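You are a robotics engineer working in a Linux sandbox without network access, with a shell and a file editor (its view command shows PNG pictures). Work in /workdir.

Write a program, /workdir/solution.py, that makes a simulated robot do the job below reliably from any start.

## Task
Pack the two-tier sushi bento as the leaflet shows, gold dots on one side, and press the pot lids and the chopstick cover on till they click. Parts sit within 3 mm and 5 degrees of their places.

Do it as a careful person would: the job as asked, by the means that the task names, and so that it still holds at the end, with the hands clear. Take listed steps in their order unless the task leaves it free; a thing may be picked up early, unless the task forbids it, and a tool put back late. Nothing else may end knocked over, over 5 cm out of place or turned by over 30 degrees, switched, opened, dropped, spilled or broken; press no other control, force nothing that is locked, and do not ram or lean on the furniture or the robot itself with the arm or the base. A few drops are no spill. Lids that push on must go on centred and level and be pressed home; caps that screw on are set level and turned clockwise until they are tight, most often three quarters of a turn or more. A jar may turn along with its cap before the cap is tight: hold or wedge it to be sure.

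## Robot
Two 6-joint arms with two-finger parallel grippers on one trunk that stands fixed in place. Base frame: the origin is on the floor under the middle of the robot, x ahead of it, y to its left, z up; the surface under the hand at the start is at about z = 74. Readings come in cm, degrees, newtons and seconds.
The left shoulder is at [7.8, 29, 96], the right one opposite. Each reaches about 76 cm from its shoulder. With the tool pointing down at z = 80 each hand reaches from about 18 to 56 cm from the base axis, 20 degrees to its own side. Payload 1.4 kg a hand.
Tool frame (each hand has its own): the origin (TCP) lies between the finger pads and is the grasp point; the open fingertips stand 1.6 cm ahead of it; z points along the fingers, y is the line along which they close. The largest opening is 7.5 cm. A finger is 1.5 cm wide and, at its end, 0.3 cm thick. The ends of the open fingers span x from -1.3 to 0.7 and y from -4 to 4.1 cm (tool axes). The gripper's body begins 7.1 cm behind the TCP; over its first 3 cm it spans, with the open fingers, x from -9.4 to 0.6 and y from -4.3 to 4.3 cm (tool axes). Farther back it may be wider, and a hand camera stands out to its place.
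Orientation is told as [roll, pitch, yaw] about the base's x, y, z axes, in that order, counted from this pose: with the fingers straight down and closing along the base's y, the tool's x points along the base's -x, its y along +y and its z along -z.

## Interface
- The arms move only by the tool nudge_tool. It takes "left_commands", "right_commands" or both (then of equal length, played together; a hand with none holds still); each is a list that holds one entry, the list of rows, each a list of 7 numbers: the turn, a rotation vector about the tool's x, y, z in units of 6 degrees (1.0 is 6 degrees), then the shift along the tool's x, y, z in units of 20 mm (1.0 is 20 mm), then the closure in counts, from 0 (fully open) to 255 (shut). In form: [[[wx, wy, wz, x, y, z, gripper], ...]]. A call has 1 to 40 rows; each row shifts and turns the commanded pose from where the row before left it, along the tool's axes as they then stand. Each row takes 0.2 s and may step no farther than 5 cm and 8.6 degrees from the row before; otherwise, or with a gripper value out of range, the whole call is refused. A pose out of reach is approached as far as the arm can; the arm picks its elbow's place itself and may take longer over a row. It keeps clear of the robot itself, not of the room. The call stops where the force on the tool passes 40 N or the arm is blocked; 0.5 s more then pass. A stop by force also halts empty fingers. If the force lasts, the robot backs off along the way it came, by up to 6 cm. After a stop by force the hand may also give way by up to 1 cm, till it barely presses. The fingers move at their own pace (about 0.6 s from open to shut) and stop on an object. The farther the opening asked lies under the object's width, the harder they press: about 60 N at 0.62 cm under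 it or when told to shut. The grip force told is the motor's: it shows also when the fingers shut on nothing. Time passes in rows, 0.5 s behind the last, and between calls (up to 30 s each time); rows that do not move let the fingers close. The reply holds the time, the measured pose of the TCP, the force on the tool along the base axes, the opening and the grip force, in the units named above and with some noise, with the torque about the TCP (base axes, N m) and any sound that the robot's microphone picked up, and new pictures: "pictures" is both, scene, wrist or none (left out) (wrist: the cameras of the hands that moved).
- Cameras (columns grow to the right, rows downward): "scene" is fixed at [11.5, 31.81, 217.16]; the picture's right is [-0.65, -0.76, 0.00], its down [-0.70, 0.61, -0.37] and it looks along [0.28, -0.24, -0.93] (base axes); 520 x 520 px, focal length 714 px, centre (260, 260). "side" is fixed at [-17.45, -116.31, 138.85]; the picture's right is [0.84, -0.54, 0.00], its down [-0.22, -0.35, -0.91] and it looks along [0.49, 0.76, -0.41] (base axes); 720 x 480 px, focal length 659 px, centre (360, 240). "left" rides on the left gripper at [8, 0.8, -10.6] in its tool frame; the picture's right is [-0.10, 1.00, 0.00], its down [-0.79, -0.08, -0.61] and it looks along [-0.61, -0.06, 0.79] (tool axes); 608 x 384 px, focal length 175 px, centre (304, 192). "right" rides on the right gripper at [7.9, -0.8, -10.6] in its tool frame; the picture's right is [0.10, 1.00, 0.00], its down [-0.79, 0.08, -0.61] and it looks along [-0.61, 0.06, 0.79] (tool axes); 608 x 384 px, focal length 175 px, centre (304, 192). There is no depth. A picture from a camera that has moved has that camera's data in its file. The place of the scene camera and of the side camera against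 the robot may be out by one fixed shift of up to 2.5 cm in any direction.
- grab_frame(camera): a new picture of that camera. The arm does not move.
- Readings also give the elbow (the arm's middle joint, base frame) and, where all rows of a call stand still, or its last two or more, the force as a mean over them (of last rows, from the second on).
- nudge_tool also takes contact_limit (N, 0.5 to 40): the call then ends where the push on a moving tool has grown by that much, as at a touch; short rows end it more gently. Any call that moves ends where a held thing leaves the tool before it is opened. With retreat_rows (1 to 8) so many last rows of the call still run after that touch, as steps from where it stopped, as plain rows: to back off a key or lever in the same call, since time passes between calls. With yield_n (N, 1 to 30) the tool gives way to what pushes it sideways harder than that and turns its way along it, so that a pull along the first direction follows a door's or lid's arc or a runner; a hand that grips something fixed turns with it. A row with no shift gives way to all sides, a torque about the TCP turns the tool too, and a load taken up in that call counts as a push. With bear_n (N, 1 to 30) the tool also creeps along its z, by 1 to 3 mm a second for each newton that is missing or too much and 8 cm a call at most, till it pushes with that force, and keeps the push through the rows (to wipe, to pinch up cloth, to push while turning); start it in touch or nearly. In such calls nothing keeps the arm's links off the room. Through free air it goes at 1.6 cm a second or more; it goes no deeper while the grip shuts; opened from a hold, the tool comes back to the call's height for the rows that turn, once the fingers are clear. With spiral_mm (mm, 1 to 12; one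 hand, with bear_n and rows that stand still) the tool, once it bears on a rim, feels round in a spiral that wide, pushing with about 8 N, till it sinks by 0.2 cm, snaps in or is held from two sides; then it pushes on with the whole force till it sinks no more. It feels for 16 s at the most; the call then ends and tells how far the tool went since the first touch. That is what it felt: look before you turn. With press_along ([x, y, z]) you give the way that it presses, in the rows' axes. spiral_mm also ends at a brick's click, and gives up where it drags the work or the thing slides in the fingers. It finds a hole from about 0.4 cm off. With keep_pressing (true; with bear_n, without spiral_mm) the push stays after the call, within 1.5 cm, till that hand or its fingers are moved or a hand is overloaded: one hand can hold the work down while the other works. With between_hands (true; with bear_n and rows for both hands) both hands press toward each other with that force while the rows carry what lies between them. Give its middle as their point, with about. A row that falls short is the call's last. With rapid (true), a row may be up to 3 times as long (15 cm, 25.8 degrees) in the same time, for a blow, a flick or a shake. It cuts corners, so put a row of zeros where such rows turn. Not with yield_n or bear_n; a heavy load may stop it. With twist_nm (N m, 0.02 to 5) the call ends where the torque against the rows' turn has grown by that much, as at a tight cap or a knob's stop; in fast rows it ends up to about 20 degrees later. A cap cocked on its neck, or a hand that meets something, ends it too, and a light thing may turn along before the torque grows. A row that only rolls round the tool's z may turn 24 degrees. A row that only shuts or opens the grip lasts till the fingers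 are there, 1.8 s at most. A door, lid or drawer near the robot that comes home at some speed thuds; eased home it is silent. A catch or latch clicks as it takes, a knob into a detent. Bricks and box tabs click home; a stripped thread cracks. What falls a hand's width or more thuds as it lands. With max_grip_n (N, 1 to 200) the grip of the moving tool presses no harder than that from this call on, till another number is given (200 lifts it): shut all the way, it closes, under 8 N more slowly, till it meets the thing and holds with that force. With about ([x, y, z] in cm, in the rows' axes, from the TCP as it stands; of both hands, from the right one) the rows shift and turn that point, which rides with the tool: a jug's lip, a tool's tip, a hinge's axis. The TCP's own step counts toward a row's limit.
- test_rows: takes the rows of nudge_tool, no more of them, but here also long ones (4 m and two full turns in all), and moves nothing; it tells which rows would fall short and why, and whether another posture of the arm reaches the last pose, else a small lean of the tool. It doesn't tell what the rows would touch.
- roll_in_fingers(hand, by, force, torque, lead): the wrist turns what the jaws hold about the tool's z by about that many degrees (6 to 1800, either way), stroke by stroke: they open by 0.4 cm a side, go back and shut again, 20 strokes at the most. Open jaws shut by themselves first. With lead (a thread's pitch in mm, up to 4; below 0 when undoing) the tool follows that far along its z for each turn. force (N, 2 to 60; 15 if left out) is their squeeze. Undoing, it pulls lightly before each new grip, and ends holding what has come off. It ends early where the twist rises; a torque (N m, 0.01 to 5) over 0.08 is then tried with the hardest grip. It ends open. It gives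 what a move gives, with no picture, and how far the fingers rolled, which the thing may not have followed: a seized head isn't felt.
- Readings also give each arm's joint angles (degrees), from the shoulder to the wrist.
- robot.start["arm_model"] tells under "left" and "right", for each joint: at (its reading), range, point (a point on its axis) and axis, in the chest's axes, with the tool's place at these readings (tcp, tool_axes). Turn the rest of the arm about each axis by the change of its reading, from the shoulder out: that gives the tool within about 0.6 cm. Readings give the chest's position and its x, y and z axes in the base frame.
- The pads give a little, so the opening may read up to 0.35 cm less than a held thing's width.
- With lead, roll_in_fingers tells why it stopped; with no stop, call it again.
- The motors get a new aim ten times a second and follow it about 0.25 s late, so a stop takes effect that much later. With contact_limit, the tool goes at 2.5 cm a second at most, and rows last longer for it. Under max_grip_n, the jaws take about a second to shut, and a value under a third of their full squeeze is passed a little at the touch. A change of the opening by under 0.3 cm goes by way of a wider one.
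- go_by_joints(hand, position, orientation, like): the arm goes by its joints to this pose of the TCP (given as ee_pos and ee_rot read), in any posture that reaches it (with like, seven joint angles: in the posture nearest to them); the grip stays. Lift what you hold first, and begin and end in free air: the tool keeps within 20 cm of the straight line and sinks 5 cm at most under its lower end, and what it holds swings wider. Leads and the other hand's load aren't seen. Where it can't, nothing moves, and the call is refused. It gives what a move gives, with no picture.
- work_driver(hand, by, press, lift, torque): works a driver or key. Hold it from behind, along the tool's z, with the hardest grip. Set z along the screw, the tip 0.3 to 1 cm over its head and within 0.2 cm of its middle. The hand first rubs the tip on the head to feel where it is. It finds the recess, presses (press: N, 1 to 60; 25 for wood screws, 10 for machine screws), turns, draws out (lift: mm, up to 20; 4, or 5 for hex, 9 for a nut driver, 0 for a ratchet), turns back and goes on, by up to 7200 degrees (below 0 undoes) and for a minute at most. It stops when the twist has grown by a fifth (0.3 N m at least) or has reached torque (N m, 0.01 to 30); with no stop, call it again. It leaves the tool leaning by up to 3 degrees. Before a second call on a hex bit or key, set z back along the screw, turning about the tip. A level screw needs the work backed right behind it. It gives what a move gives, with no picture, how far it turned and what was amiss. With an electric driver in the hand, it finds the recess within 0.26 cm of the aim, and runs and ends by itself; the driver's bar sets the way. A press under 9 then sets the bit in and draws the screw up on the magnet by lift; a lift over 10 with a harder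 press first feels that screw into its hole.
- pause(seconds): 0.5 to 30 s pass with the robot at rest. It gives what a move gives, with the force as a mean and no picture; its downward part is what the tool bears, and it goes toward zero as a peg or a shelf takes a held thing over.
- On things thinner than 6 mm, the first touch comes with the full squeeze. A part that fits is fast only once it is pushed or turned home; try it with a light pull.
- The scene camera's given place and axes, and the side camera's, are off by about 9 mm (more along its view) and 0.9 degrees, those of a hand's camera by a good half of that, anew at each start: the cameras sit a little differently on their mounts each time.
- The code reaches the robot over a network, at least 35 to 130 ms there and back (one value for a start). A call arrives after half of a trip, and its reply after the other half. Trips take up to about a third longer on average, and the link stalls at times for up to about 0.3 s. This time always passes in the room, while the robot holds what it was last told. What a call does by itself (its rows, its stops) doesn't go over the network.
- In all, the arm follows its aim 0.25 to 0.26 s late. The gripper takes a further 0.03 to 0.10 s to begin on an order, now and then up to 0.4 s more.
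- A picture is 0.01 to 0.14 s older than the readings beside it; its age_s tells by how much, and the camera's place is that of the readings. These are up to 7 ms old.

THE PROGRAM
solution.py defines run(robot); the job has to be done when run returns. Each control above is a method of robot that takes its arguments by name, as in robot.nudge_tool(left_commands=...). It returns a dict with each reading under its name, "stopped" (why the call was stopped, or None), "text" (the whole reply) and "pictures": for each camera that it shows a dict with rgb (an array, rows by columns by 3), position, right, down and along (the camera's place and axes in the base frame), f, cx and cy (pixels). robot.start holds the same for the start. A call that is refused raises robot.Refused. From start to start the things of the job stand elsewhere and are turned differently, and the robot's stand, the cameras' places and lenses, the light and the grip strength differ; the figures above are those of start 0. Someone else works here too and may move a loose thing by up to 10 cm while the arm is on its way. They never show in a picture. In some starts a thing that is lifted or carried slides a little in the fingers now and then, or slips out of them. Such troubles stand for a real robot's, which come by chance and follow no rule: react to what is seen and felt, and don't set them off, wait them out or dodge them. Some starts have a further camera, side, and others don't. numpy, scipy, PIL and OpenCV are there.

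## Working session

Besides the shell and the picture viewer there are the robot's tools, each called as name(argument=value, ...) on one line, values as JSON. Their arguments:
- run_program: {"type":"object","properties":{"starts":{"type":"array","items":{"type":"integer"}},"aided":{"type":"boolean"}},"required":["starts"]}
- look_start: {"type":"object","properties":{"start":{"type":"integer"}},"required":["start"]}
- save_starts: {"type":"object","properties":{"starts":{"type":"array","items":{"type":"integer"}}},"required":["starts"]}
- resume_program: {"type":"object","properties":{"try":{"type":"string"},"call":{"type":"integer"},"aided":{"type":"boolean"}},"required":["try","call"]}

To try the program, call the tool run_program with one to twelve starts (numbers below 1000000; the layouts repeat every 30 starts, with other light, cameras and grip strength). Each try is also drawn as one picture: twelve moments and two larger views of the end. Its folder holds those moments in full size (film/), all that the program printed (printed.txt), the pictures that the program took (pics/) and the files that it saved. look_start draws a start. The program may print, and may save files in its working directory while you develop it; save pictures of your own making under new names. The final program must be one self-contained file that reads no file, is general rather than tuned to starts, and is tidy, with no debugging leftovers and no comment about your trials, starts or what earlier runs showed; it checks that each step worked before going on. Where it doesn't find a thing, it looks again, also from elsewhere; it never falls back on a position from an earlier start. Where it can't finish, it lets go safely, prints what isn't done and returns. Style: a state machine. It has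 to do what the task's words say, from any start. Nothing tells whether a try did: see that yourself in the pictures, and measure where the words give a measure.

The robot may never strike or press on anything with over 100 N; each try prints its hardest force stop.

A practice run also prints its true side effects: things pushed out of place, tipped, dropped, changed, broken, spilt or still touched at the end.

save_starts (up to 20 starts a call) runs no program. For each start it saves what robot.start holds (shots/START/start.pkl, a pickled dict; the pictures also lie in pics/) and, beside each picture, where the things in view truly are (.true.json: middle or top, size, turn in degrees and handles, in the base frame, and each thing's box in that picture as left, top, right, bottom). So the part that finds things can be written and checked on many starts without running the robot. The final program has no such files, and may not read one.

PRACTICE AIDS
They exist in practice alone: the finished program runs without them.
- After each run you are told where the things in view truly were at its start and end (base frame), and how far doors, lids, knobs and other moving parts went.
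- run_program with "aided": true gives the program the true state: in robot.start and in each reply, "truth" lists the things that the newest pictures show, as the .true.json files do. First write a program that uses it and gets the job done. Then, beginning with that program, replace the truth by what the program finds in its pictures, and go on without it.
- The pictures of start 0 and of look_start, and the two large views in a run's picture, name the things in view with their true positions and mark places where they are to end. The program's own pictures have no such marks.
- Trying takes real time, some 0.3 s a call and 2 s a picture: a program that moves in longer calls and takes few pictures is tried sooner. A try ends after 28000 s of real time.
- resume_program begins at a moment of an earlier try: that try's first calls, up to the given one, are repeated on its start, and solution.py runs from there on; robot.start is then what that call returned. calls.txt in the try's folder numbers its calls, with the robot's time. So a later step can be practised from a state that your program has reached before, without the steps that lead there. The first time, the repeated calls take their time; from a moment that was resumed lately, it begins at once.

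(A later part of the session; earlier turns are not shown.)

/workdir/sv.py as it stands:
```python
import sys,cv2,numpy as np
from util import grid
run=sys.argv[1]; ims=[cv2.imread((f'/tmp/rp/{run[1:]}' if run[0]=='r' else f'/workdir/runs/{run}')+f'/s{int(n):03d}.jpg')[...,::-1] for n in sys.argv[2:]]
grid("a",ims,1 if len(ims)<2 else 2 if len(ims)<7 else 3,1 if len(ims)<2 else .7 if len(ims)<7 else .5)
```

```bash
cd /workdir && cat m/b_parts.py
```

```text
# ---------------------------------------------------------------------------------------- parts

# An outline is a solid whose silhouette shows these colours inside, between two heights; a picture's
# edges may lie off it by about so many pixels. With facing, it shows to that side only.
Outline = namedtuple('Outline', 'solid colours low high bias facing', defaults=(-99, 99, 0.2, None))
# A patch is a piece of a part's ground plan, less a hole, that shows these colours at these
# heights (or, if not wanted, does not). Out of sight, it counts as much as its credit.
Patch = namedtuple('Patch', 'colours heights area hole wanted credit', defaults=(None, True, 0.0))
# A mark is some points that show these colours, unless the part is turned round; they face this way.
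Mark = namedtuple('Mark', 'colours points facing')

WIDEST, FINGERTIP = 7.5, 1.6
# The hand's pitch, and how far it leans aside to keep clear of something as it takes a part.
SLANTS = [(pitch, 0) for pitch in (15, 5, 25, -5, 33, 40, 46, 50, -15, -25, -35)]
SLANTS += [(pitch, side * lean) for pitch, lean in ((5, 7), (5, 12), (25, 7), (40, 7)) for side in (-1, 1)]


class Grasp(namedtuple('Grasp', 'pose width cost rough lean', defaults=(False, 0))):
    """The tool's pose in the frame of the held part, the part's width there and how unwelcome the grasp
    is. A rough one only serves to bring the part nearer."""

    def reaching(self):
        """The grasp as it is before the fingers shut and right the part."""
        return self._replace(pose=self.pose @ turn('x', self.lean))

    def basis(self, part):
        """The pose of a part that the grasp goes by: a rough one takes a leaning part as if it stood level."""
        pose, half = part.world(), part.kind.height / 2
        return upright(*(pose @ shift(z=half))[:3, 3], yaw_of(pose)) @ shift(z=-half) if self.rough else pose


def pinches(width, headings, points, cost=0.0):
    """The grasps with the fingertips 1 cm past one of the points, the first of which is the best. The
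    hand's heading is across the line along which it closes."""
    return [Grasp(upright(*point, heading) @ turn('y', -pitch) @ DOWN @ shift(z=1 - FINGERTIP), width,
                  cost + 0.08 * math.dist(point, points[0]) ** 2 + ((pitch - 12) / 28) ** 2 + abs(lean), False, lean)
            for point in points for heading in headings for pitch, lean in SLANTS]


def stretch(width, tips, pitch, cost, spin=0, swivel=0):
    """A rough grasp with the hand held low and its fingertips at this point, for the end of the arm's reach."""
    pose = shift(*tips) @ turn('y', -pitch) @ turn('z', spin) @ turn('y', swivel) @ DOWN @ shift(z=-FINGERTIP)
    return Grasp(pose, width, cost, True)


def round_grasps(width, height):
    far = [(0.5, 1.15, 52, 3), (0.4, 1.6, 55, 4)]
    return pinches(width, [0], [(0, 0, height)]) + [stretch(width, (x, 0, z), pitch, cost) for x, z, pitch, cost in far]


class Kind:
    """What a part looks like and how it is held. Its origin is the middle of its underside; period is
    the turn that leaves it as it was, 0 for a round part; squeeze is the grip force for it. The fingertips
    can drag it by the spots on its top; for a small part, their x counts away from the arm."""

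    def __init__(self, name, period, blocks, outlines, patches, grasps=(), squeeze=15, mark=None, spots=()):
        self.name, self.period, self.blocks, self.outlines, self.patches = name, period, blocks, outlines, patches
        self.grasps, self.squeeze, self.mark, self.spots = sorted(grasps, key=lambda grasp: grasp.cost), squeeze, mark, spots
        self.body = Body(blocks)
        self.hull = Body([Solid(self.body.corners)])
        self.plan = self.body.corners[ConvexHull(self.body.corners[:, :2]).vertices, :2]
        self.radius, self.height = norm(self.plan).max(), self.body.high[2]
        self.large = self.radius > 9 and np.ptp(self.plan[:, 1]) > 3
        self.turns = turn('z', np.arange(0, 360, period or 15))


def nearest_turn(period, seat, pose):
    """The seat, turned by whole periods to be as near as may be to the pose."""
    angle = yaw_of(inverse(seat) @ pose)
    return seat @ turn('z', angle - wrap(angle, period) if period else angle)


BLACK, RED, WOOD = ('black', 'glare'), ('red', 'pink'), ('table', 'bamboo', 'rice')
BARE, BOARD = ('table', 'sheen'), ('white', 'glare', 'cream')
RICE, WRAP = ('rice', 'cream', 'bamboo'), ('cream', 'rice', 'bamboo', 'carrot', 'avocado')
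TIER_PLAN = rounded(rectangle(19.8, 13.3), 0.1, 8)
WALL, FLOOR, FOOT, TIER_HEIGHT = 0.25, 0.4, 0.6, 4.2
SLOT_X, CELL_X, ROW_Y = 3.25, 6.5, 2.8
PLATE_TOP, CRADLE_BED, CRADLE_Y = 1.0, 1.65, 1.15


def plain(colours, plan, heights):
    """The patches of a part of one colour."""
    return [Patch(colours, heights, plan), Patch(colours, heights, rounded(plan, 1.2), rounded(plan, 0.2), False)]


def tier_kind(name, colours, base, slots):
    top, middle = base + TIER_HEIGHT, base + TIER_HEIGHT / 2 + 0.05
    blocks = [prism(rectangle(20, WALL, y=side * (6.75 - WALL / 2)), base, top) for side in (-1, 1)]
    blocks += [prism(rectangle(WALL, 13.5, x=side * (10 - WALL / 2)), base, top) for side in (-1, 1)]
    blocks.append(prism(rectangle(19.3, 12.8), 0, base + FLOOR))
    blocks += [prism(rectangle(0.9, 0.6, x, y), base, base + 3.2) for x in slots for y in (-6.25, 6.25)]
    side = shift(0, -6.75, middle) @ turn('x', 90)
    outlines = [Outline(prism(rounded(rectangle(19.7, 13.2), 0.1, 8), base, top - 0.08), colours, top - 0.15),
                Outline(moved(prism(circle(0.87), 0, 0.06), side), ('gold',), facing=side[:3, 2])]
    if colours is RED:
        outlines.append(Outline(prism(rounded(rectangle(19.5, 13.0), 0.15, 8), base, top), RED, high=base + 0.1, bias=1.0))
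    grasps = []
    for sign in (-1, 1):
        grasps += pinches(WALL, (0, 180), [(x, sign * 6.62, top - 1) for x in (0, -2, 2, -5, 5, -7, 7)])
        grasps += pinches(WALL, (90, 270), [(sign * 9.87, y, top - 1) for y in (0, -2, 2, -4, 4)], 0.5)
    dot = Mark(('gold',), place(side, np.c_[circle(0.4, corners=8), np.zeros(8)]), side[:3, 2])
    return Kind(name, 360, blocks, outlines, plain(colours, TIER_PLAN, (base, top)), grasps, 45, dot)


def lid_kind():
    plate = prism(TIER_PLAN, FOOT, PLATE_TOP)
    blocks = [plate, prism(rectangle(19.3, 12.8), 0, FOOT)]
    for side in (-1, 1):
        blocks.append(prism(rectangle(0.3, 4.0, x=side * 8.9), PLATE_TOP, 2.5))
        blocks += [prism(rectangle(1.4, width, side * 6.0, y), PLATE_TOP, 2.5)
                   for y, width in ((-1.85, 0.3), (0, 1.2), (1.85, 0.3))]
    grasps = pinches(4.0, [180], [(6.0, 0, 2.2)]) + pinches(0.3, (90, 270), [(8.9, 0, 2.2)], 0.5)
    return Kind('lid', 180, blocks, [Outline(plate, BLACK, PLATE_TOP - 0.1)], plain(BLACK, TIER_PLAN, (PLATE_TOP,)),
                grasps, 45)


def cover_kind():
    plan = rectangle(19, 4.7)
    body = prism(plan, 0, 1.8)
    grasps = pinches(4.7, [0], [(x, 0, 1.5) for x in (0, -2, 2, -4, 4, -6, 6)])
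    outlines = [Outline(body, RED, 1.7), Outline(body, RED, high=0.1, bias=0.7)]
    return Kind('chopstick cover', 180, [body], outlines, plain(RED, plan, (0, 1.8)), grasps, 25,
                spots=[(x, y, 1.8) for y in (0, 1.3, -1.3) for x in (-8.4, 8.4)])


def divider_kind():
    plan = rectangle(12.5, 0.3)
    body = prism(plan, 0, 3.1)
    patches = [Patch(('green',), (1.3, 2.7), plan)]
    grasps = pinches(0.3, [0], [(x, 0, 2.4) for x in (0, -2, 2, -4, 4)])
    return Kind('divider', 180, [body], [Outline(body, ('green',), bias=0.7)], patches, grasps, 45)


def maki_kind(filling):
    outlines = [Outline(prism(circle(1.7), 2.64, 2.65), RICE), Outline(prism(circle(1.8), 0, 2.6), ('nori',), high=2.4)]
    patches = [Patch((filling,), (2.6,), circle(0.45)), Patch(RICE + ('white',), (2.6,), circle(1.5), circle(0.95))]
    return Kind(filling + ' maki', 0, [prism(circle(1.8, corners=12), 0, 2.6)], outlines, patches,
                round_grasps(3.6, 1.8), 8, spots=[(x, 0, 2.6) for x in (1.3, 0.8, 0.3, -0.2)])


def roll_kind():
    section = circle(1, corners=16) * [1.68, 1.48]
    levels = [(section * scale, side * y) for side in (-1, 1) for y, scale in ((4.2, 1), (4.5, 0.8))]
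    body = moved(layers(*levels), shift(z=1.5) @ turn('x', 90))
    grasps = pinches(3.4, [90], [(0, y, 1.6) for y in (0, -1.5, 1.5, -3, 3)])
    for pitch, past, cost in ((20, 0.7, 2), (33, 0.4, 3), (44, 0.12, 5), (53, -0.1, 8)):
        grasps += [stretch(3.3, (past * math.sin(pitch * DEG), y, 1.5 - past * math.cos(pitch * DEG)), pitch,
                           cost + abs(y) / 2 + abs(swivel) / 30, spin, swivel)
                   for y in (0, -2, 2) for spin in (-90, 90) for swivel in (0, -15, 15)]
    return Kind('rice paper roll', 180, [body], [Outline(body, WRAP)], plain(WRAP, rectangle(3.0, 8.6), (1.8,)),
                grasps, 8, spots=[(x, 0, 3.0) for x in (1.6, 0.8, 0.2)])


def ball_kind():
    corners = [[-1.6, -1.5], [1.6, -1.5], [0, 1.5]]
    plan, face, band = rounded(corners, 0.9), rounded(corners, 0.65), rectangle(1.8, 2.0, y=-1.4)
    body = layers((face, 0), (plan, 0.3), (plan, 2.3), (face, 2.6))
    outlines = [Outline(body, ('rice', 'cream'), 0.5), Outline(prism(band, 2.6, 2.62), ('nori', 'black'))]
    patches = [Patch(RICE, (2.6,), face, rounded(band, 0.2)),
               Patch(('nori', 'black', 'glare'), (2.6,), rectangle(1.4, 1.5, y=-1.3))]
    grasps = pinches(4.8, (0, 180), [(0, 0, 1.8)])
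    for side in (-1, 1):
        grasps += pinches(4.65, (side * 62, side * 62 + 180), [(side * 0.35, -0.84, 1.8)], 0.5)
    return Kind('rice ball', 360, [prism(rounded(corners, 0.9, 8), 0, 2.6)], outlines, patches, grasps, 8,
                spots=[(0.3, 0, 2.6)])


def chopstick_kind():
    plan = np.array([[-8.5, -0.3], [5.6, -0.3], [8.5, -0.13], [8.5, 0.13], [5.6, 0.3], [-8.5, 0.3]])
    grasps = [grasp for z, cost in ((0.95, 0), (1.3, 1.5))
              for grasp in pinches(0.6, (0, 180), [(x, 0, z) for x in (0, -1, 1)], cost)]
    patches = plain(WOOD, plan, (0.6,)) + [Patch(BLACK, (0.6,), rectangle(16, 0.8, y=y), wanted=False) for y in (-1.3, 1.3)]
    return Kind('chopstick', 360, [prism(plan, 0, 0.6)], [Outline(prism(plan, 0.59, 0.6), WOOD)], patches, grasps, 20)


def pot_kind(name, side, top):
    """The sauce is glossy, so that its colour is sure only from above."""
    plan = circle(1.68)
    outlines = [Outline(prism(plan, 0, 2.2), side, high=2.1), Outline(prism(circle(1.64), 2.18, 2.19), (), bias=0.4)]
    return Kind(name, 0, [prism(circle(1.68, corners=12), 0, 2.2)], outlines, plain(top, plan, (2.2,)),
                round_grasps(3.36, 1.9), spots=[(2.2, 0, 2.2)])


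def pot_lid_kind():
    plan = circle(1.95)
    return Kind('pot lid', 0, [prism(circle(1.95, corners=12), 0, 1.1)], [Outline(prism(plan, 0, 1.1), ('white',), 0.5)],
                plain(('white',), plan, (1.1,)), pinches(3.9, [0], [(0, 0, 1.3)]), 25, spots=[(x, 0, 1.1) for x in (0.8, 0, -0.6)])


def leaflet_kind():
    """The leaflet leans back on a prop; only its margins are plain white."""
    def strip(length, width, x, up, colours=('white', 'cream'), **options):
        return Patch(colours, (max(up, 0) * 0.866,), rectangle(length, width, x, up * 0.5 - 7.5), **options)

    body = Solid(np.array([[x, y, z] for x in (-21.3, 21.3) for y, z in ((-7.5, 0), (7.5, 26.5), (9, 0))]))
    patches = [strip(41, 0.5, 0, 0.8), strip(41, 0.5, 0, 29.2, credit=0.6), strip(41, 1.0, 0, -2.5, BARE, credit=0.6)]
    patches += [strip(1.5, 2.0, x, 4, wanted=False) for x in (-23, 23)]
    return Kind('leaflet', 360, [body], [], patches)


BLACK_TIER = tier_kind('black tier', BLACK, 0, (-SLOT_X, SLOT_X))
RED_TIER = tier_kind('red tier', RED, FOOT, (SLOT_X,))
LID, COVER, DIVIDER, CHOPSTICK, LEAFLET = lid_kind(), cover_kind(), divider_kind(), chopstick_kind(), leaflet_kind()
MAKI = {filling: maki_kind(filling) for filling in ('carrot', 'avocado', 'cabbage')}
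ROLL, BALL, POT_LID = roll_kind(), ball_kind(), pot_lid_kind()
FOOD = *MAKI.values(), ROLL, BALL
CHILLI_POT = pot_kind('chilli pot', ('chilli',), RED + ('chilli',))
PEANUT_POT = pot_kind('peanut pot', ('gold',), ('gold',))


# ------------------------------------------------------------------------------------- the hand

# The edges of a finger as its camera sees them, with y counted outward from the gripping face.
FINGER_BACK = np.array([[0.6, 0.26, 1.62], [0.61, 0.75, -1.19], [0.62, 2.2, -4.66]])
FINGER_FACE = np.array([[0.05, 0.02, 1.52], [-0.52, 0.04, 1.52], [-1.75, 0.02, 0.08], [-4.48, 0.21, -2.88]])


@lru_cache(maxsize=None)
def hand_body(opening):
    """The fingers, the gripper, the wrist and the camera, in the tool's frame."""
    sections = [(-0.55, 0.27, 1.6), (-2.9, 0.75, -1.2), (-6.0, 2.2, -4.7), (-8.0, 2.6, -7.0)]
    blocks = []
    for side in (-1, 1):
        levels = [(rectangle(0.6 - x, thick, (0.6 + x) / 2, side * (opening + thick) / 2), z) for x, thick, z in sections]
        blocks += [layers(*levels[:2]), layers(*levels[1:])]
    half = max(4.3, opening / 2 + 2.6)
    blocks += [box((-9.4, 0.9), (-half, half), (-10.1, -6.9)), prism(circle(3.5, -4.4, corners=6), -17, -10),
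               prism(circle(6.5, -4.4, corners=6), -27, -16),
               layers((rectangle(1.6, 4.0, 8.3), -9.9), (rectangle(3.4, 4.0, 8.7), -11.3), (rectangle(11, 4.0, 4.5), -13.6))]
    return Body(blocks)
```

```bash
cd /workdir && export OMP_NUM_THREADS=1 && python sv.py 035_start34 353 357 363 367 371 377 && cp v/a.png v/b.png && python sv.py 035_start59 270 271 272 273
```

```text
(no output)
```

View /workdir/v/b.png

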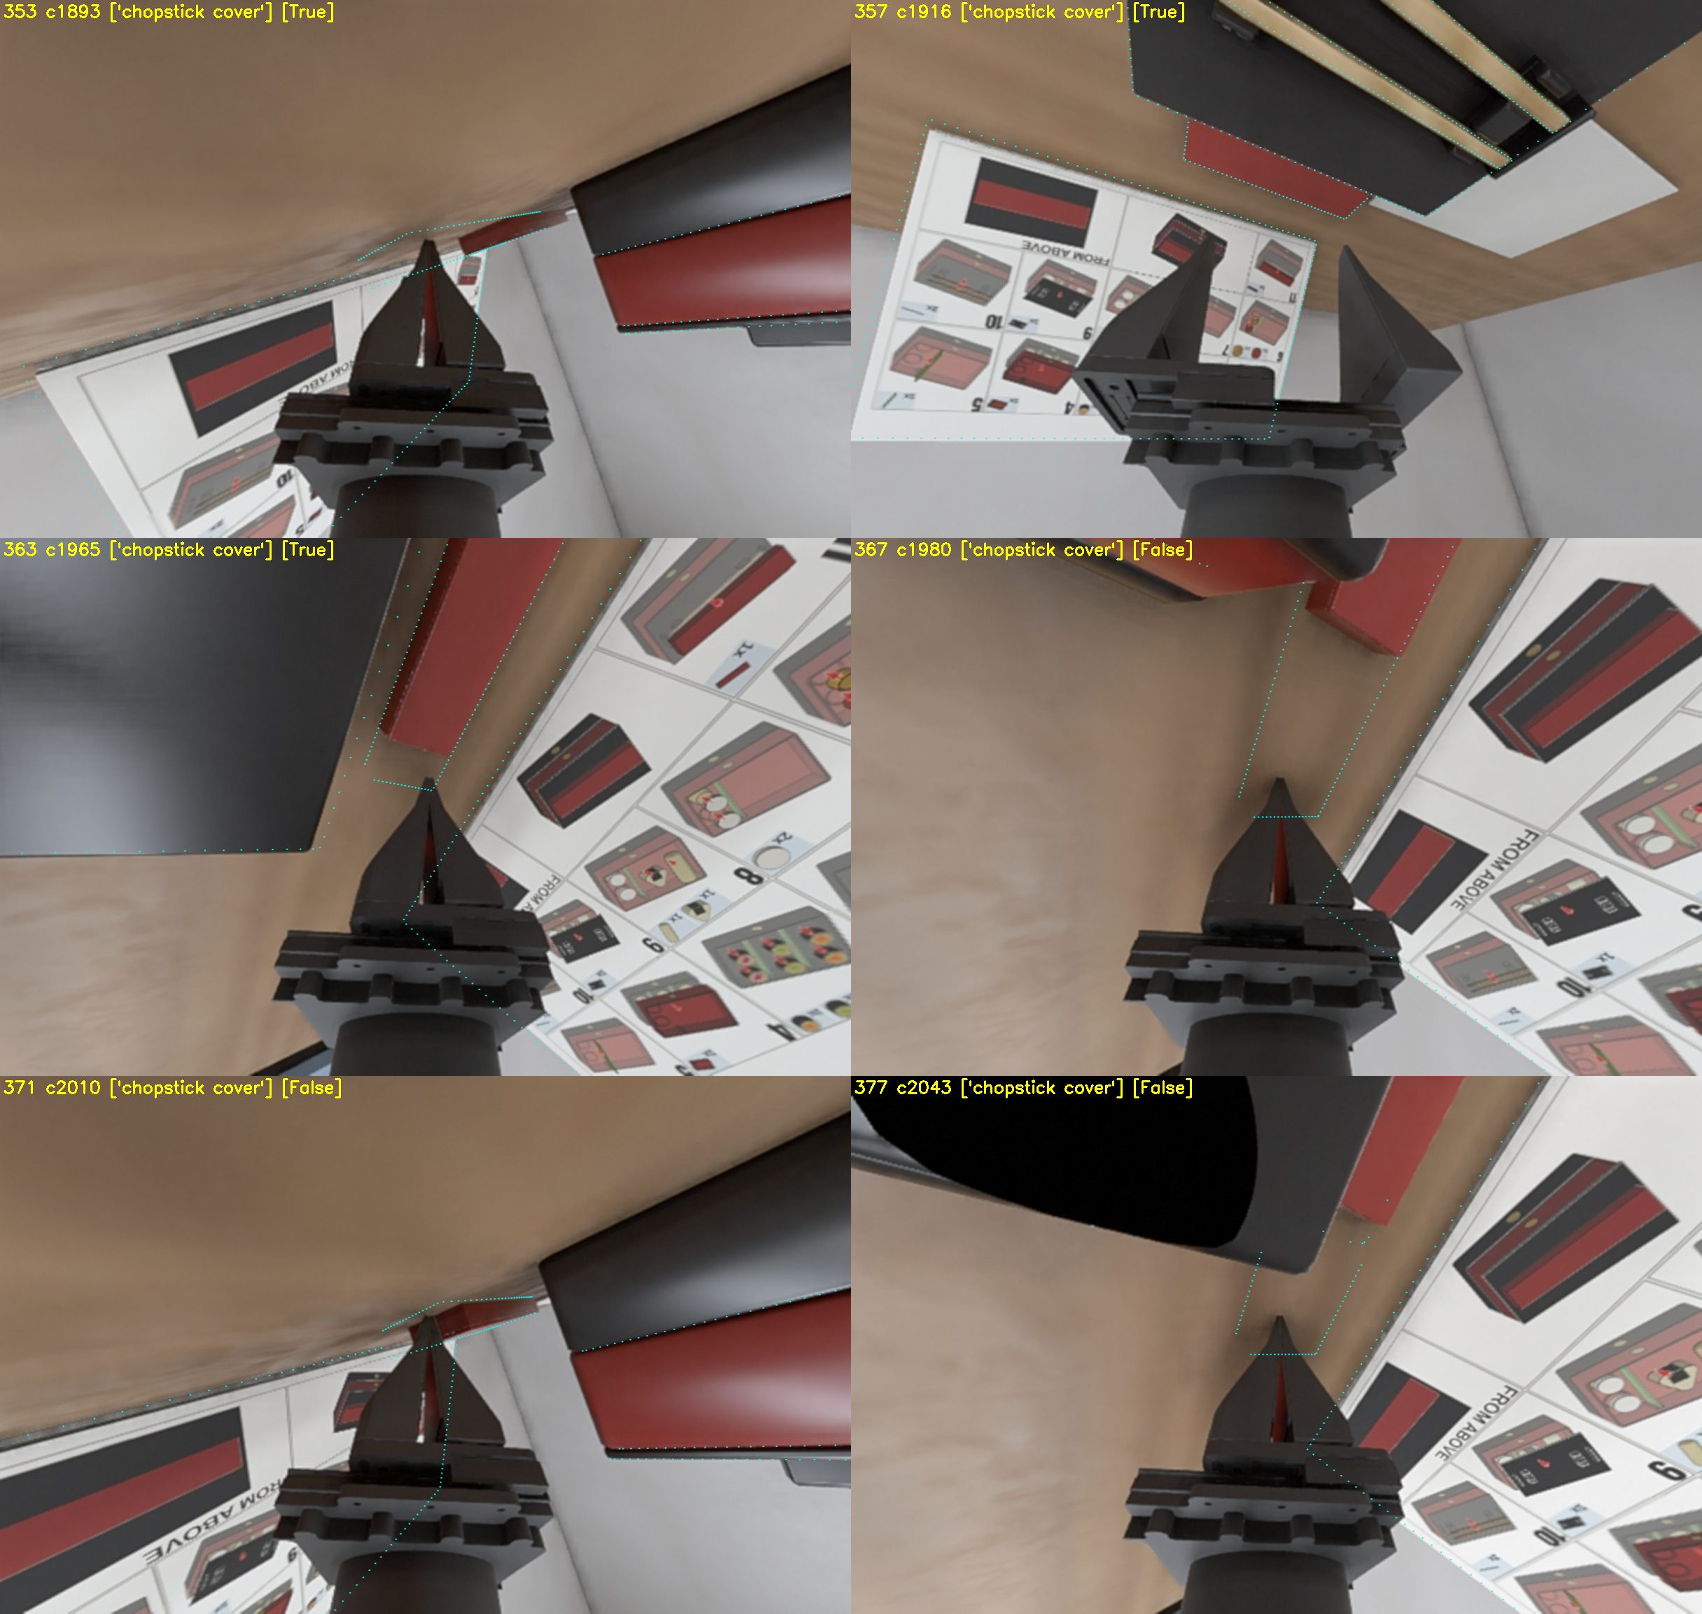

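View /workdir/v/a.png

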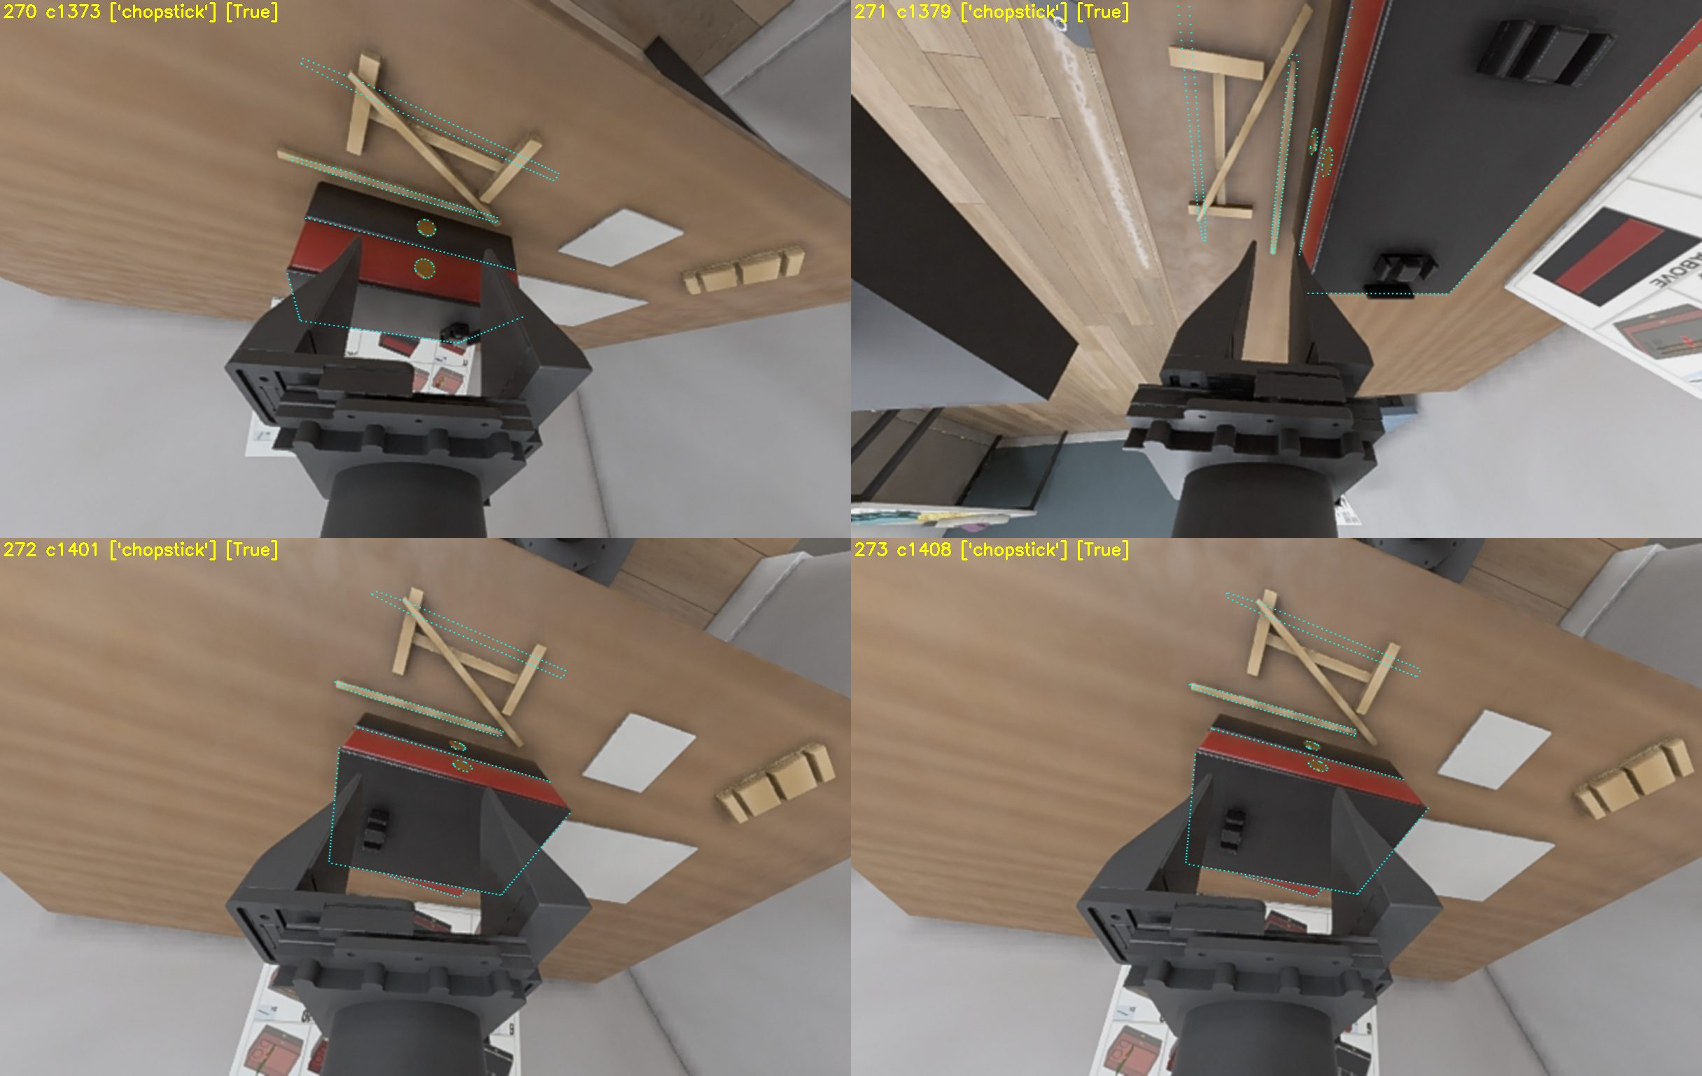

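```bash
cd /workdir && export OMP_NUM_THREADS=1 && cat ld.py; ls runs/035_start34/k* | xargs -n1 basename | tr '\n' ' '; echo; ls runs/033_start28/k* | xargs -n1 basename | head -5 | tr '\n' ' '; grep -c ROLL_BACK runs/035*/log.txt | tr '\n' ' '; sed -n 1,60p dev.py
```

```text
"""load(run, checkpoint) -> job, with the present code"""
import sys,pickle,glob
src=''.join(open(f).read() for f in sorted(glob.glob('/workdir/m/*.py')))+open('/workdir/dev.py').read()
exec(compile(src,'all','exec'))
def log(*a):
    if VERB[0]: print(*a)
VERB=[False]
def snap(*a): pass
DEV['robot']=None
def ld(run,call,state='*'):
    f=sorted(glob.glob(f'/workdir/runs/{run}/k{call:04d}_{state}.pkl'))[0]
    job,name,c=Loader(open(f,'rb')).load(); return job
k0046_CHOOSE.pkl k0046_LOCATE.pkl k0049_APPROACH.pkl k0049_PLAN.pkl k0065_GRASP.pkl k0073_CARRY.pkl k0075_STAND_ASKEW.pkl k0088_TURN_ACROSS.pkl k0095_SET_DOWN.pkl k0107_RELEASE.pkl k0112_CHECK.pkl k0114_CHOOSE.pkl k0114_LOCATE.pkl k0117_APPROACH.pkl k0117_PLAN.pkl k0131_GRASP.pkl k0142_CARRY.pkl k0144_STAND_ASKEW.pkl k0157_TURN_ACROSS.pkl k0164_SET_DOWN.pkl k0176_RELEASE.pkl k0181_CHECK.pkl k0183_CHOOSE.pkl k0183_LOCATE.pkl k0186_APPROACH.pkl k0186_PLAN.pkl k0202_GRASP.pkl k0209_CARRY.pkl k0211_SET_DOWN.pkl k0243_RELEASE.pkl k0248_CHECK.pkl k0250_CHOOSE.pkl k0250_LOCATE.pkl k0253_APPROACH.pkl k0253_PLAN.pkl k0265_GRASP.pkl k0270_CARRY.pkl k0272_SET_DOWN.pkl k0301_RELEASE.pkl k0306_CHECK.pkl k0309_CHOOSE.pkl k0309_LOCATE.pkl k0311_APPROACH.pkl k0311_PLAN.pkl k0325_GRASP.pkl k0337_CARRY.pkl k0339_SET_DOWN.pkl k0365_RELEASE.pkl k0370_CHECK.pkl k0372_CHOOSE.pkl k0372_LOCATE.pkl k0374_APPROACH.pkl k0374_PLAN.pkl k0388_GRASP.pkl k0394_CARRY.pkl k0396_SET_DOWN.pkl k0425_RELEASE.pkl k0430_CHECK.pkl k0432_CHOOSE.pkl k0432_LOCATE.pkl k0435_APPROACH.pkl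 k0435_PLAN.pkl k0447_GRASP.pkl k0453_CARRY.pkl k0455_SET_DOWN.pkl k0478_RELEASE.pkl k0483_CHECK.pkl k0485_CHOOSE.pkl k0485_LOCATE.pkl k0488_PLAN.pkl k0490_APPROACH.pkl k0500_GRASP.pkl k0506_LAY_ASIDE.pkl k0524_LOCATE.pkl k0526_APPROACH.pkl k0526_PLAN.pkl k0538_GRASP.pkl k0545_CARRY.pkl k0547_SET_DOWN.pkl k0573_RELEASE.pkl k0578_CHECK.pkl k0580_CHOOSE.pkl k0580_LOCATE.pkl k0583_PLAN.pkl k0585_APPROACH.pkl k0594_GRASP.pkl k0604_LAY_ASIDE.pkl k0622_LOCATE.pkl k0624_APPROACH.pkl k0624_PLAN.pkl k0635_GRASP.pkl k0641_CARRY.pkl k0643_SET_DOWN.pkl k0679_RELEASE.pkl k0684_CHECK.pkl k0686_CHOOSE.pkl k0686_LOCATE.pkl k0689_PLAN.pkl k0691_APPROACH.pkl k0702_GRASP.pkl k0708_LAY_ASIDE.pkl k0726_LOCATE.pkl k0728_APPROACH.pkl k0728_PLAN.pkl k0740_GRASP.pkl k0746_CARRY.pkl k0748_SET_DOWN.pkl k0777_RELEASE.pkl k0782_CHECK.pkl k0784_CHOOSE.pkl k0784_INSPECT.pkl k0796_CHOOSE.pkl k0796_LOCATE.pkl k0798_APPROACH.pkl k0798_PLAN.pkl k0811_GRASP.pkl k0822_CARRY.pkl k0824_SET_DOWN.pkl k0842_RELEASE.pkl k0847_CHECK.pkl k0849_CHOOSE.pkl k0849_LOCATE.pkl k0852_APPROACH.pkl k0852_PLAN.pkl k0865_GRASP.pkl k0871_CARRY.pkl k0873_STAND_ASKEW.pkl k0885_TURN_ACROSS.pkl k0898_SET_DOWN.pkl k0985_RECOVER.pkl k0992_CARRY.pkl k0993_STAND_ASKEW.pkl k1003_TURN_ACROSS.pkl k1015_SET_DOWN.pkl k1031_RELEASE.pkl k1036_CHECK.pkl k1038_CHOOSE.pkl k1038_LOCATE.pkl k1040_APPROACH.pkl k1040_PLAN.pkl k1055_GRASP.pkl k1060_CARRY.pkl k1062_SET_DOWN.pkl k1085_RELEASE.pkl k1090_CHECK.pkl k1093_CHOOSE.pkl k1093_LOCATE.pkl k1095_PLAN.pkl k1098_APPROACH.pkl k1108_GRASP.pkl k1113_LAY_ASIDE.pkl k1131_LOCATE.pkl k1133_APPROACH.pkl k1133_PLAN.pkl k1147_GRASP.pkl k1156_CARRY.pkl k1158_SET_DOWN.pkl k1177_RELEASE.pkl k1182_CHECK.pkl k1184_CHOOSE.pkl k1184_LOCATE.pkl k1186_APPROACH.pkl k1186_PLAN.pkl k1196_GRASP.pkl k1203_CARRY.pkl k1205_SET_DOWN.pkl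 k1230_RELEASE.pkl k1235_CHECK.pkl k1237_CHOOSE.pkl k1237_LOCATE.pkl k1239_APPROACH.pkl k1239_PLAN.pkl k1252_GRASP.pkl k1258_CARRY.pkl k1260_SET_DOWN.pkl k1277_RELEASE.pkl k1282_CHECK.pkl k1284_CHOOSE.pkl k1284_LOCATE.pkl k1287_PLAN.pkl k1289_APPROACH.pkl k1304_GRASP.pkl k1315_LAY_ASIDE.pkl k1331_LOCATE.pkl k1333_PLAN.pkl k1335_APPROACH.pkl k1349_GRASP.pkl k1357_CARRY.pkl k1359_SET_DOWN.pkl k1399_RELEASE.pkl k1404_CHECK.pkl k1407_CHOOSE.pkl k1407_LOCATE.pkl k1409_PLAN.pkl k1412_APPROACH.pkl k1430_GRASP.pkl k1440_LAY_ASIDE.pkl k1458_LOCATE.pkl k1460_APPROACH.pkl k1460_PLAN.pkl k1475_GRASP.pkl k1485_CARRY.pkl k1487_SET_DOWN.pkl k1533_RELEASE.pkl k1538_CHECK.pkl k1540_CHOOSE.pkl k1540_LOCATE.pkl k1542_APPROACH.pkl k1542_PLAN.pkl k1557_GRASP.pkl k1564_CARRY.pkl k1566_SET_DOWN.pkl k1585_RELEASE.pkl k1590_CHECK.pkl k1592_CHOOSE.pkl k1592_LOCATE.pkl k1595_PLAN.pkl k1597_APPROACH.pkl k1608_GRASP.pkl k1614_LAY_ASIDE.pkl k1630_LOCATE.pkl k1632_APPROACH.pkl k1632_PLAN.pkl k1648_GRASP.pkl k1654_CARRY.pkl k1656_SET_DOWN.pkl k1687_RELEASE.pkl k1692_CHECK.pkl k1694_CHOOSE.pkl k1694_INSPECT.pkl k1698_CHOOSE.pkl k1698_LOCATE.pkl k1700_APPROACH.pkl k1700_PLAN.pkl k1712_GRASP.pkl k1721_CARRY.pkl k1723_SET_DOWN.pkl k1751_RELEASE.pkl k1756_CHECK.pkl k1758_CHOOSE.pkl k1758_LOCATE.pkl k1760_APPROACH.pkl k1760_PLAN.pkl k1775_GRASP.pkl k1787_CARRY.pkl k1788_SET_DOWN.pkl k1805_RELEASE.pkl k1810_CHECK.pkl k1812_CHOOSE.pkl k1812_LOCATE.pkl k1814_APPROACH.pkl k1814_PLAN.pkl k1826_GRASP.pkl k1836_CARRY.pkl k1837_SET_DOWN.pkl k1854_RELEASE.pkl k1858_CHECK.pkl k1860_CHOOSE.pkl k1860_LOCATE.pkl k1862_PLAN.pkl k1865_DRAW_NEARER.pkl k1902_PLAN.pkl k1905_DRAW_NEARER.pkl k1909_RECOVER.pkl k1913_CHOOSE.pkl k1913_LOCATE.pkl k1916_PLAN.pkl k1919_DRAW_NEARER.pkl k1952_PLAN.pkl k1955_DRAW_NEARER.pkl k1987_PLAN.pkl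 k1990_DRAW_NEARER.pkl k2017_PLAN.pkl k2020_DRAW_NEARER.pkl k2050_PLAN.pkl k2053_DRAW_NEARER.pkl k2091_RECOVER.pkl k2094_CHOOSE.pkl k2094_LOCATE.pkl k2097_PLAN.pkl k2100_DRAW_NEARER.pkl k2131_PLAN.pkl k2134_DRAW_NEARER.pkl k2134_RECOVER.pkl k2135_CHOOSE.pkl k2135_LOCATE.pkl k2138_PLAN.pkl k2141_DRAW_NEARER.pkl k2141_RECOVER.pkl k2142_CHOOSE.pkl k2142_LOCATE.pkl k2145_PLAN.pkl k2148_DRAW_NEARER.pkl k2148_RECOVER.pkl k2149_CHOOSE.pkl k2149_LOCATE.pkl k2152_PLAN.pkl k2155_DRAW_NEARER.pkl k2155_RECOVER.pkl k2156_CHOOSE.pkl k2156_LOCATE.pkl k2159_PLAN.pkl k2162_DRAW_NEARER.pkl k2162_RECOVER.pkl k2163_CHOOSE.pkl k2163_LOCATE.pkl k2166_PLAN.pkl k2169_DRAW_NEARER.pkl k2169_RECOVER.pkl k2170_CHOOSE.pkl k2170_LOCATE.pkl k2173_PLAN.pkl k2176_DRAW_NEARER.pkl k2176_FINISH.pkl 
k0046_CHOOSE.pkl k0046_LOCATE.pkl k0049_PLAN.pkl k0051_DRAW_NEARER.pkl k0051_RECOVER.pkl runs/035_start30/log.txt:0 runs/035_start33/log.txt:1 runs/035_start34/log.txt:0 runs/035_start36/log.txt:0 runs/035_start39/log.txt:0 runs/035_start41/log.txt:0 runs/035_start46/log.txt:0 runs/035_start47/log.txt:0 runs/035_start48/log.txt:0 runs/035_start49/log.txt:0 runs/035_start58/log.txt:0 runs/035_start59/log.txt:0 

# ---- development only
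import pickle, time, os
np.set_printoptions(suppress=True, linewidth=220, precision=2)
DEV = dict(n=0, calls=0, file=None, replies=[], t0=time.time(), snap=True, truth={})
def log(*a):
    if DEV['file'] is None: DEV['file'] = open('log.txt', 'w')
    print('%4d' % DEV['calls'], *a, file=DEV['file'], flush=True)
TNAME = {'black tier': 'black bento tier', 'red tier': 'red bento tier', 'divider': 'bento divider', 'lid': 'bento lid', 'chilli pot': 'chilli sauce pot', 'peanut pot': 'peanut sauce pot'}
def true_pose(p):
    c = [t for t in DEV['truth'] if t['name'] == TNAME.get(p.kind.name, p.kind.name)]
    if not c: return None
    m = place(p.world(), np.array([[0, 0, p.kind.height / 2]]))[0]
    t = min(c, key=lambda t: norm(np.array(t['centre']) - m))
    return t, m
def compare(space, wanted):
    if not DEV['truth']: return
    e = []
    for p in wanted:
        r = true_pose(p)
        if r: e.append((p, r[1] - r[0]['centre'], wrap(yaw_of(p.world()) - r[0]['yaw'], p.kind.period or 1e-6), lean_of(p.world()), r[0]['tilt']))
    for p, d, y, l, t in e: log('    TRUTH', p, d, 'yaw %.1f lean %.1f/%d' % (y, l, t), *(['rel', d - e[1][1]] if len(e) > 1 and p is e[0][0] else []))
def snap(space, view, camera, wanted, results):
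    DEV['n'] += 1
    log('  snap', DEV['n'], [str(p) for p in wanted], results)
    compare(space, wanted)
    if not DEV['snap']: return
    s = 2; model = space.model; view.pose = camera.world()
    im = cv2.resize((255 * (np.clip(view.rgb, 0, 255) / 255) ** .8).astype(np.uint8), None, fx=s, fy=s, interpolation=cv2.INTER_CUBIC)
    for p in model.parts:
        rel = inverse(view.pose) @ p.world()
        if view.focal < 400 and norm(rel[:3, 3]) > 45: continue
        for o in p.kind.outlines or [Outline(p.kind.blocks[0], ())]:
            P, A = outline_points(view, o, rel)
            if len(P) < 3: continue
            P = P[model.visible(p, view.pose[:3, 3], place(p.world(), P))]; X = place(rel, P)
            for u in np.clip((view.pixels(X[X[:, 2] > 2]) + .5) * s - .5, -9999, 9999): cv2.circle(im, (int(u[0] * 16), int(u[1] * 16)), 8, (0, 255, 255), -1, cv2.LINE_AA, 4)
    cv2.putText(im, '%d c%d %s %s' % (DEV['n'], DEV['calls'], [str(p) for p in wanted], results), (4, 24), 0, .8, (255, 255, 0), 2)
    cv2.imwrite('s%03d.jpg' % DEV['n'], im[..., ::-1], [cv2.IMWRITE_JPEG_QUALITY, 82])
class Recorder:
    def __init__(s, robot): s.robot = robot; s.Refused = robot.Refused; s.start = robot.start; s.keep('start', {}, robot.start)
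    def keep(s, name, args, o):
        o['call'] = DEV['calls']
        for p in (o.get('pictures') or {}).values(): p['call'] = DEV['calls']
        DEV['replies'].append((name, args, dict(o, pictures={c: dict(p, rgb=None) for c, p in (o.get('pictures') or {}).items()})))
        if o.get('truth'): DEV['truth'] = o['truth']['things'] if isinstance(o['truth'], dict) else o['truth']
        extra = [l for l in o['text'].split('\n') if l.split(':')[0] not in o and 'joints allow' not in l and 'pics/' not in l and 'picture' not in l[:30]] if name != 'start' else []
        odd = {k: v for k, v in o.items() if k not in s.start and k not in ('truth', 'taken', 'call', 'stops so far') and 'mean force' not in k and 'joints allow' not in k}
        if extra or o['stopped'] or odd: log('REPLY', o['stopped'], extra, odd)
    def __getattr__(s, name):
        def call(**args):
            DEV['calls'] += 1; o = getattr(s.robot, name)(**args); s.keep(name, args, o); return o
        return call
import sys, types, traceback, io
ALL_KINDS = {k.name: k for k in [BLACK_TIER, RED_TIER, LID, COVER, DIVIDER, CHOPSTICK, LEAFLET, ROLL, BALL, CHILLI_POT, PEANUT_POT, POT_LID, *MAKI.values()]}
class Keeper(pickle.Pickler):
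    def persistent_id(s, o):
        if isinstance(o, Kind): return 'K' + o.name
        if isinstance(o, Recorder): return 'R'xargs: basename: terminated by signal 13
```

save_starts(starts=[40,42,43,44,45,50,51,52,53,54,55,56,57,58,60,61,62,63,64,65])

```text
shots/40: start.pkl, pics/000_scene.true.json, pics/000_right.true.json, pics/000_left.true.json, pics/000_side.true.json
shots/42: start.pkl, pics/000_scene.true.json, pics/000_right.true.json, pics/000_left.true.json, pics/000_side.true.json
shots/43: start.pkl, pics/000_scene.true.json, pics/000_right.true.json, pics/000_left.true.json, pics/000_side.true.json
shots/44: start.pkl, pics/000_scene.true.json, pics/000_right.true.json, pics/000_left.true.json, pics/000_side.true.json
shots/45: start.pkl, pics/000_scene.true.json, pics/000_right.true.json, pics/000_left.true.json, pics/000_side.true.json
shots/50: start.pkl, pics/000_scene.true.json, pics/000_right.true.json, pics/000_left.true.json, pics/000_side.true.json
shots/51: start.pkl, pics/000_scene.true.json, pics/000_right.true.json, pics/000_left.true.json, pics/000_side.true.json
shots/52: start.pkl, pics/000_scene.true.json, pics/000_right.true.json, pics/000_left.true.json, pics/000_side.true.json
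shots/53: start.pkl, pics/000_scene.true.json, pics/000_right.true.json, pics/000_left.true.json, pics/000_side.true.json
shots/54: start.pkl, pics/000_scene.true.json, pics/000_right.true.json, pics/000_left.true.json, pics/000_side.true.json
shots/55: start.pkl, pics/000_scene.true.json, pics/000_right.true.json, pics/000_left.true.json, pics/000_side.true.json
shots/56: start.pkl, pics/000_scene.true.json, pics/000_right.true.json, pics/000_left.true.json, pics/000_side.true.json
shots/57: start.pkl, pics/000_scene.true.json, pics/000_right.true.json, pics/000_left.true.json, pics/000_side.true.json
shots/58: start.pkl, pics/000_scene.true.json, pics/000_right.true.json, pics/000_left.true.json, pics/000_side.true.json
shots/60: start.pkl, pics/000_scene.true.json, pics/000_right.true.json, pics/000_left.true.json, pics/000_side.true.json
shots/61: start.pkl, pics/000_scene.true.json, pics/000_right.true.json, pics/000_left.true.json, pics/000_side.true.json
shots/62: start.pkl, pics/000_scene.true.json, pics/000_right.true.json, pics/000_left.true.json, pics/000_side.true.json
shots/63: start.pkl, pics/000_scene.true.json, pics/000_right.true.json, pics/000_left.true.json, pics/000_side.true.json
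shots/64: start.pkl, pics/000_scene.true.json, pics/000_right.true.json, pics/000_left.true.json, pics/000_side.true.json
shots/65: start.pkl, pics/000_scene.true.json, pics/000_right.true.json, pics/000_left.true.json, pics/000_side.true.json
```

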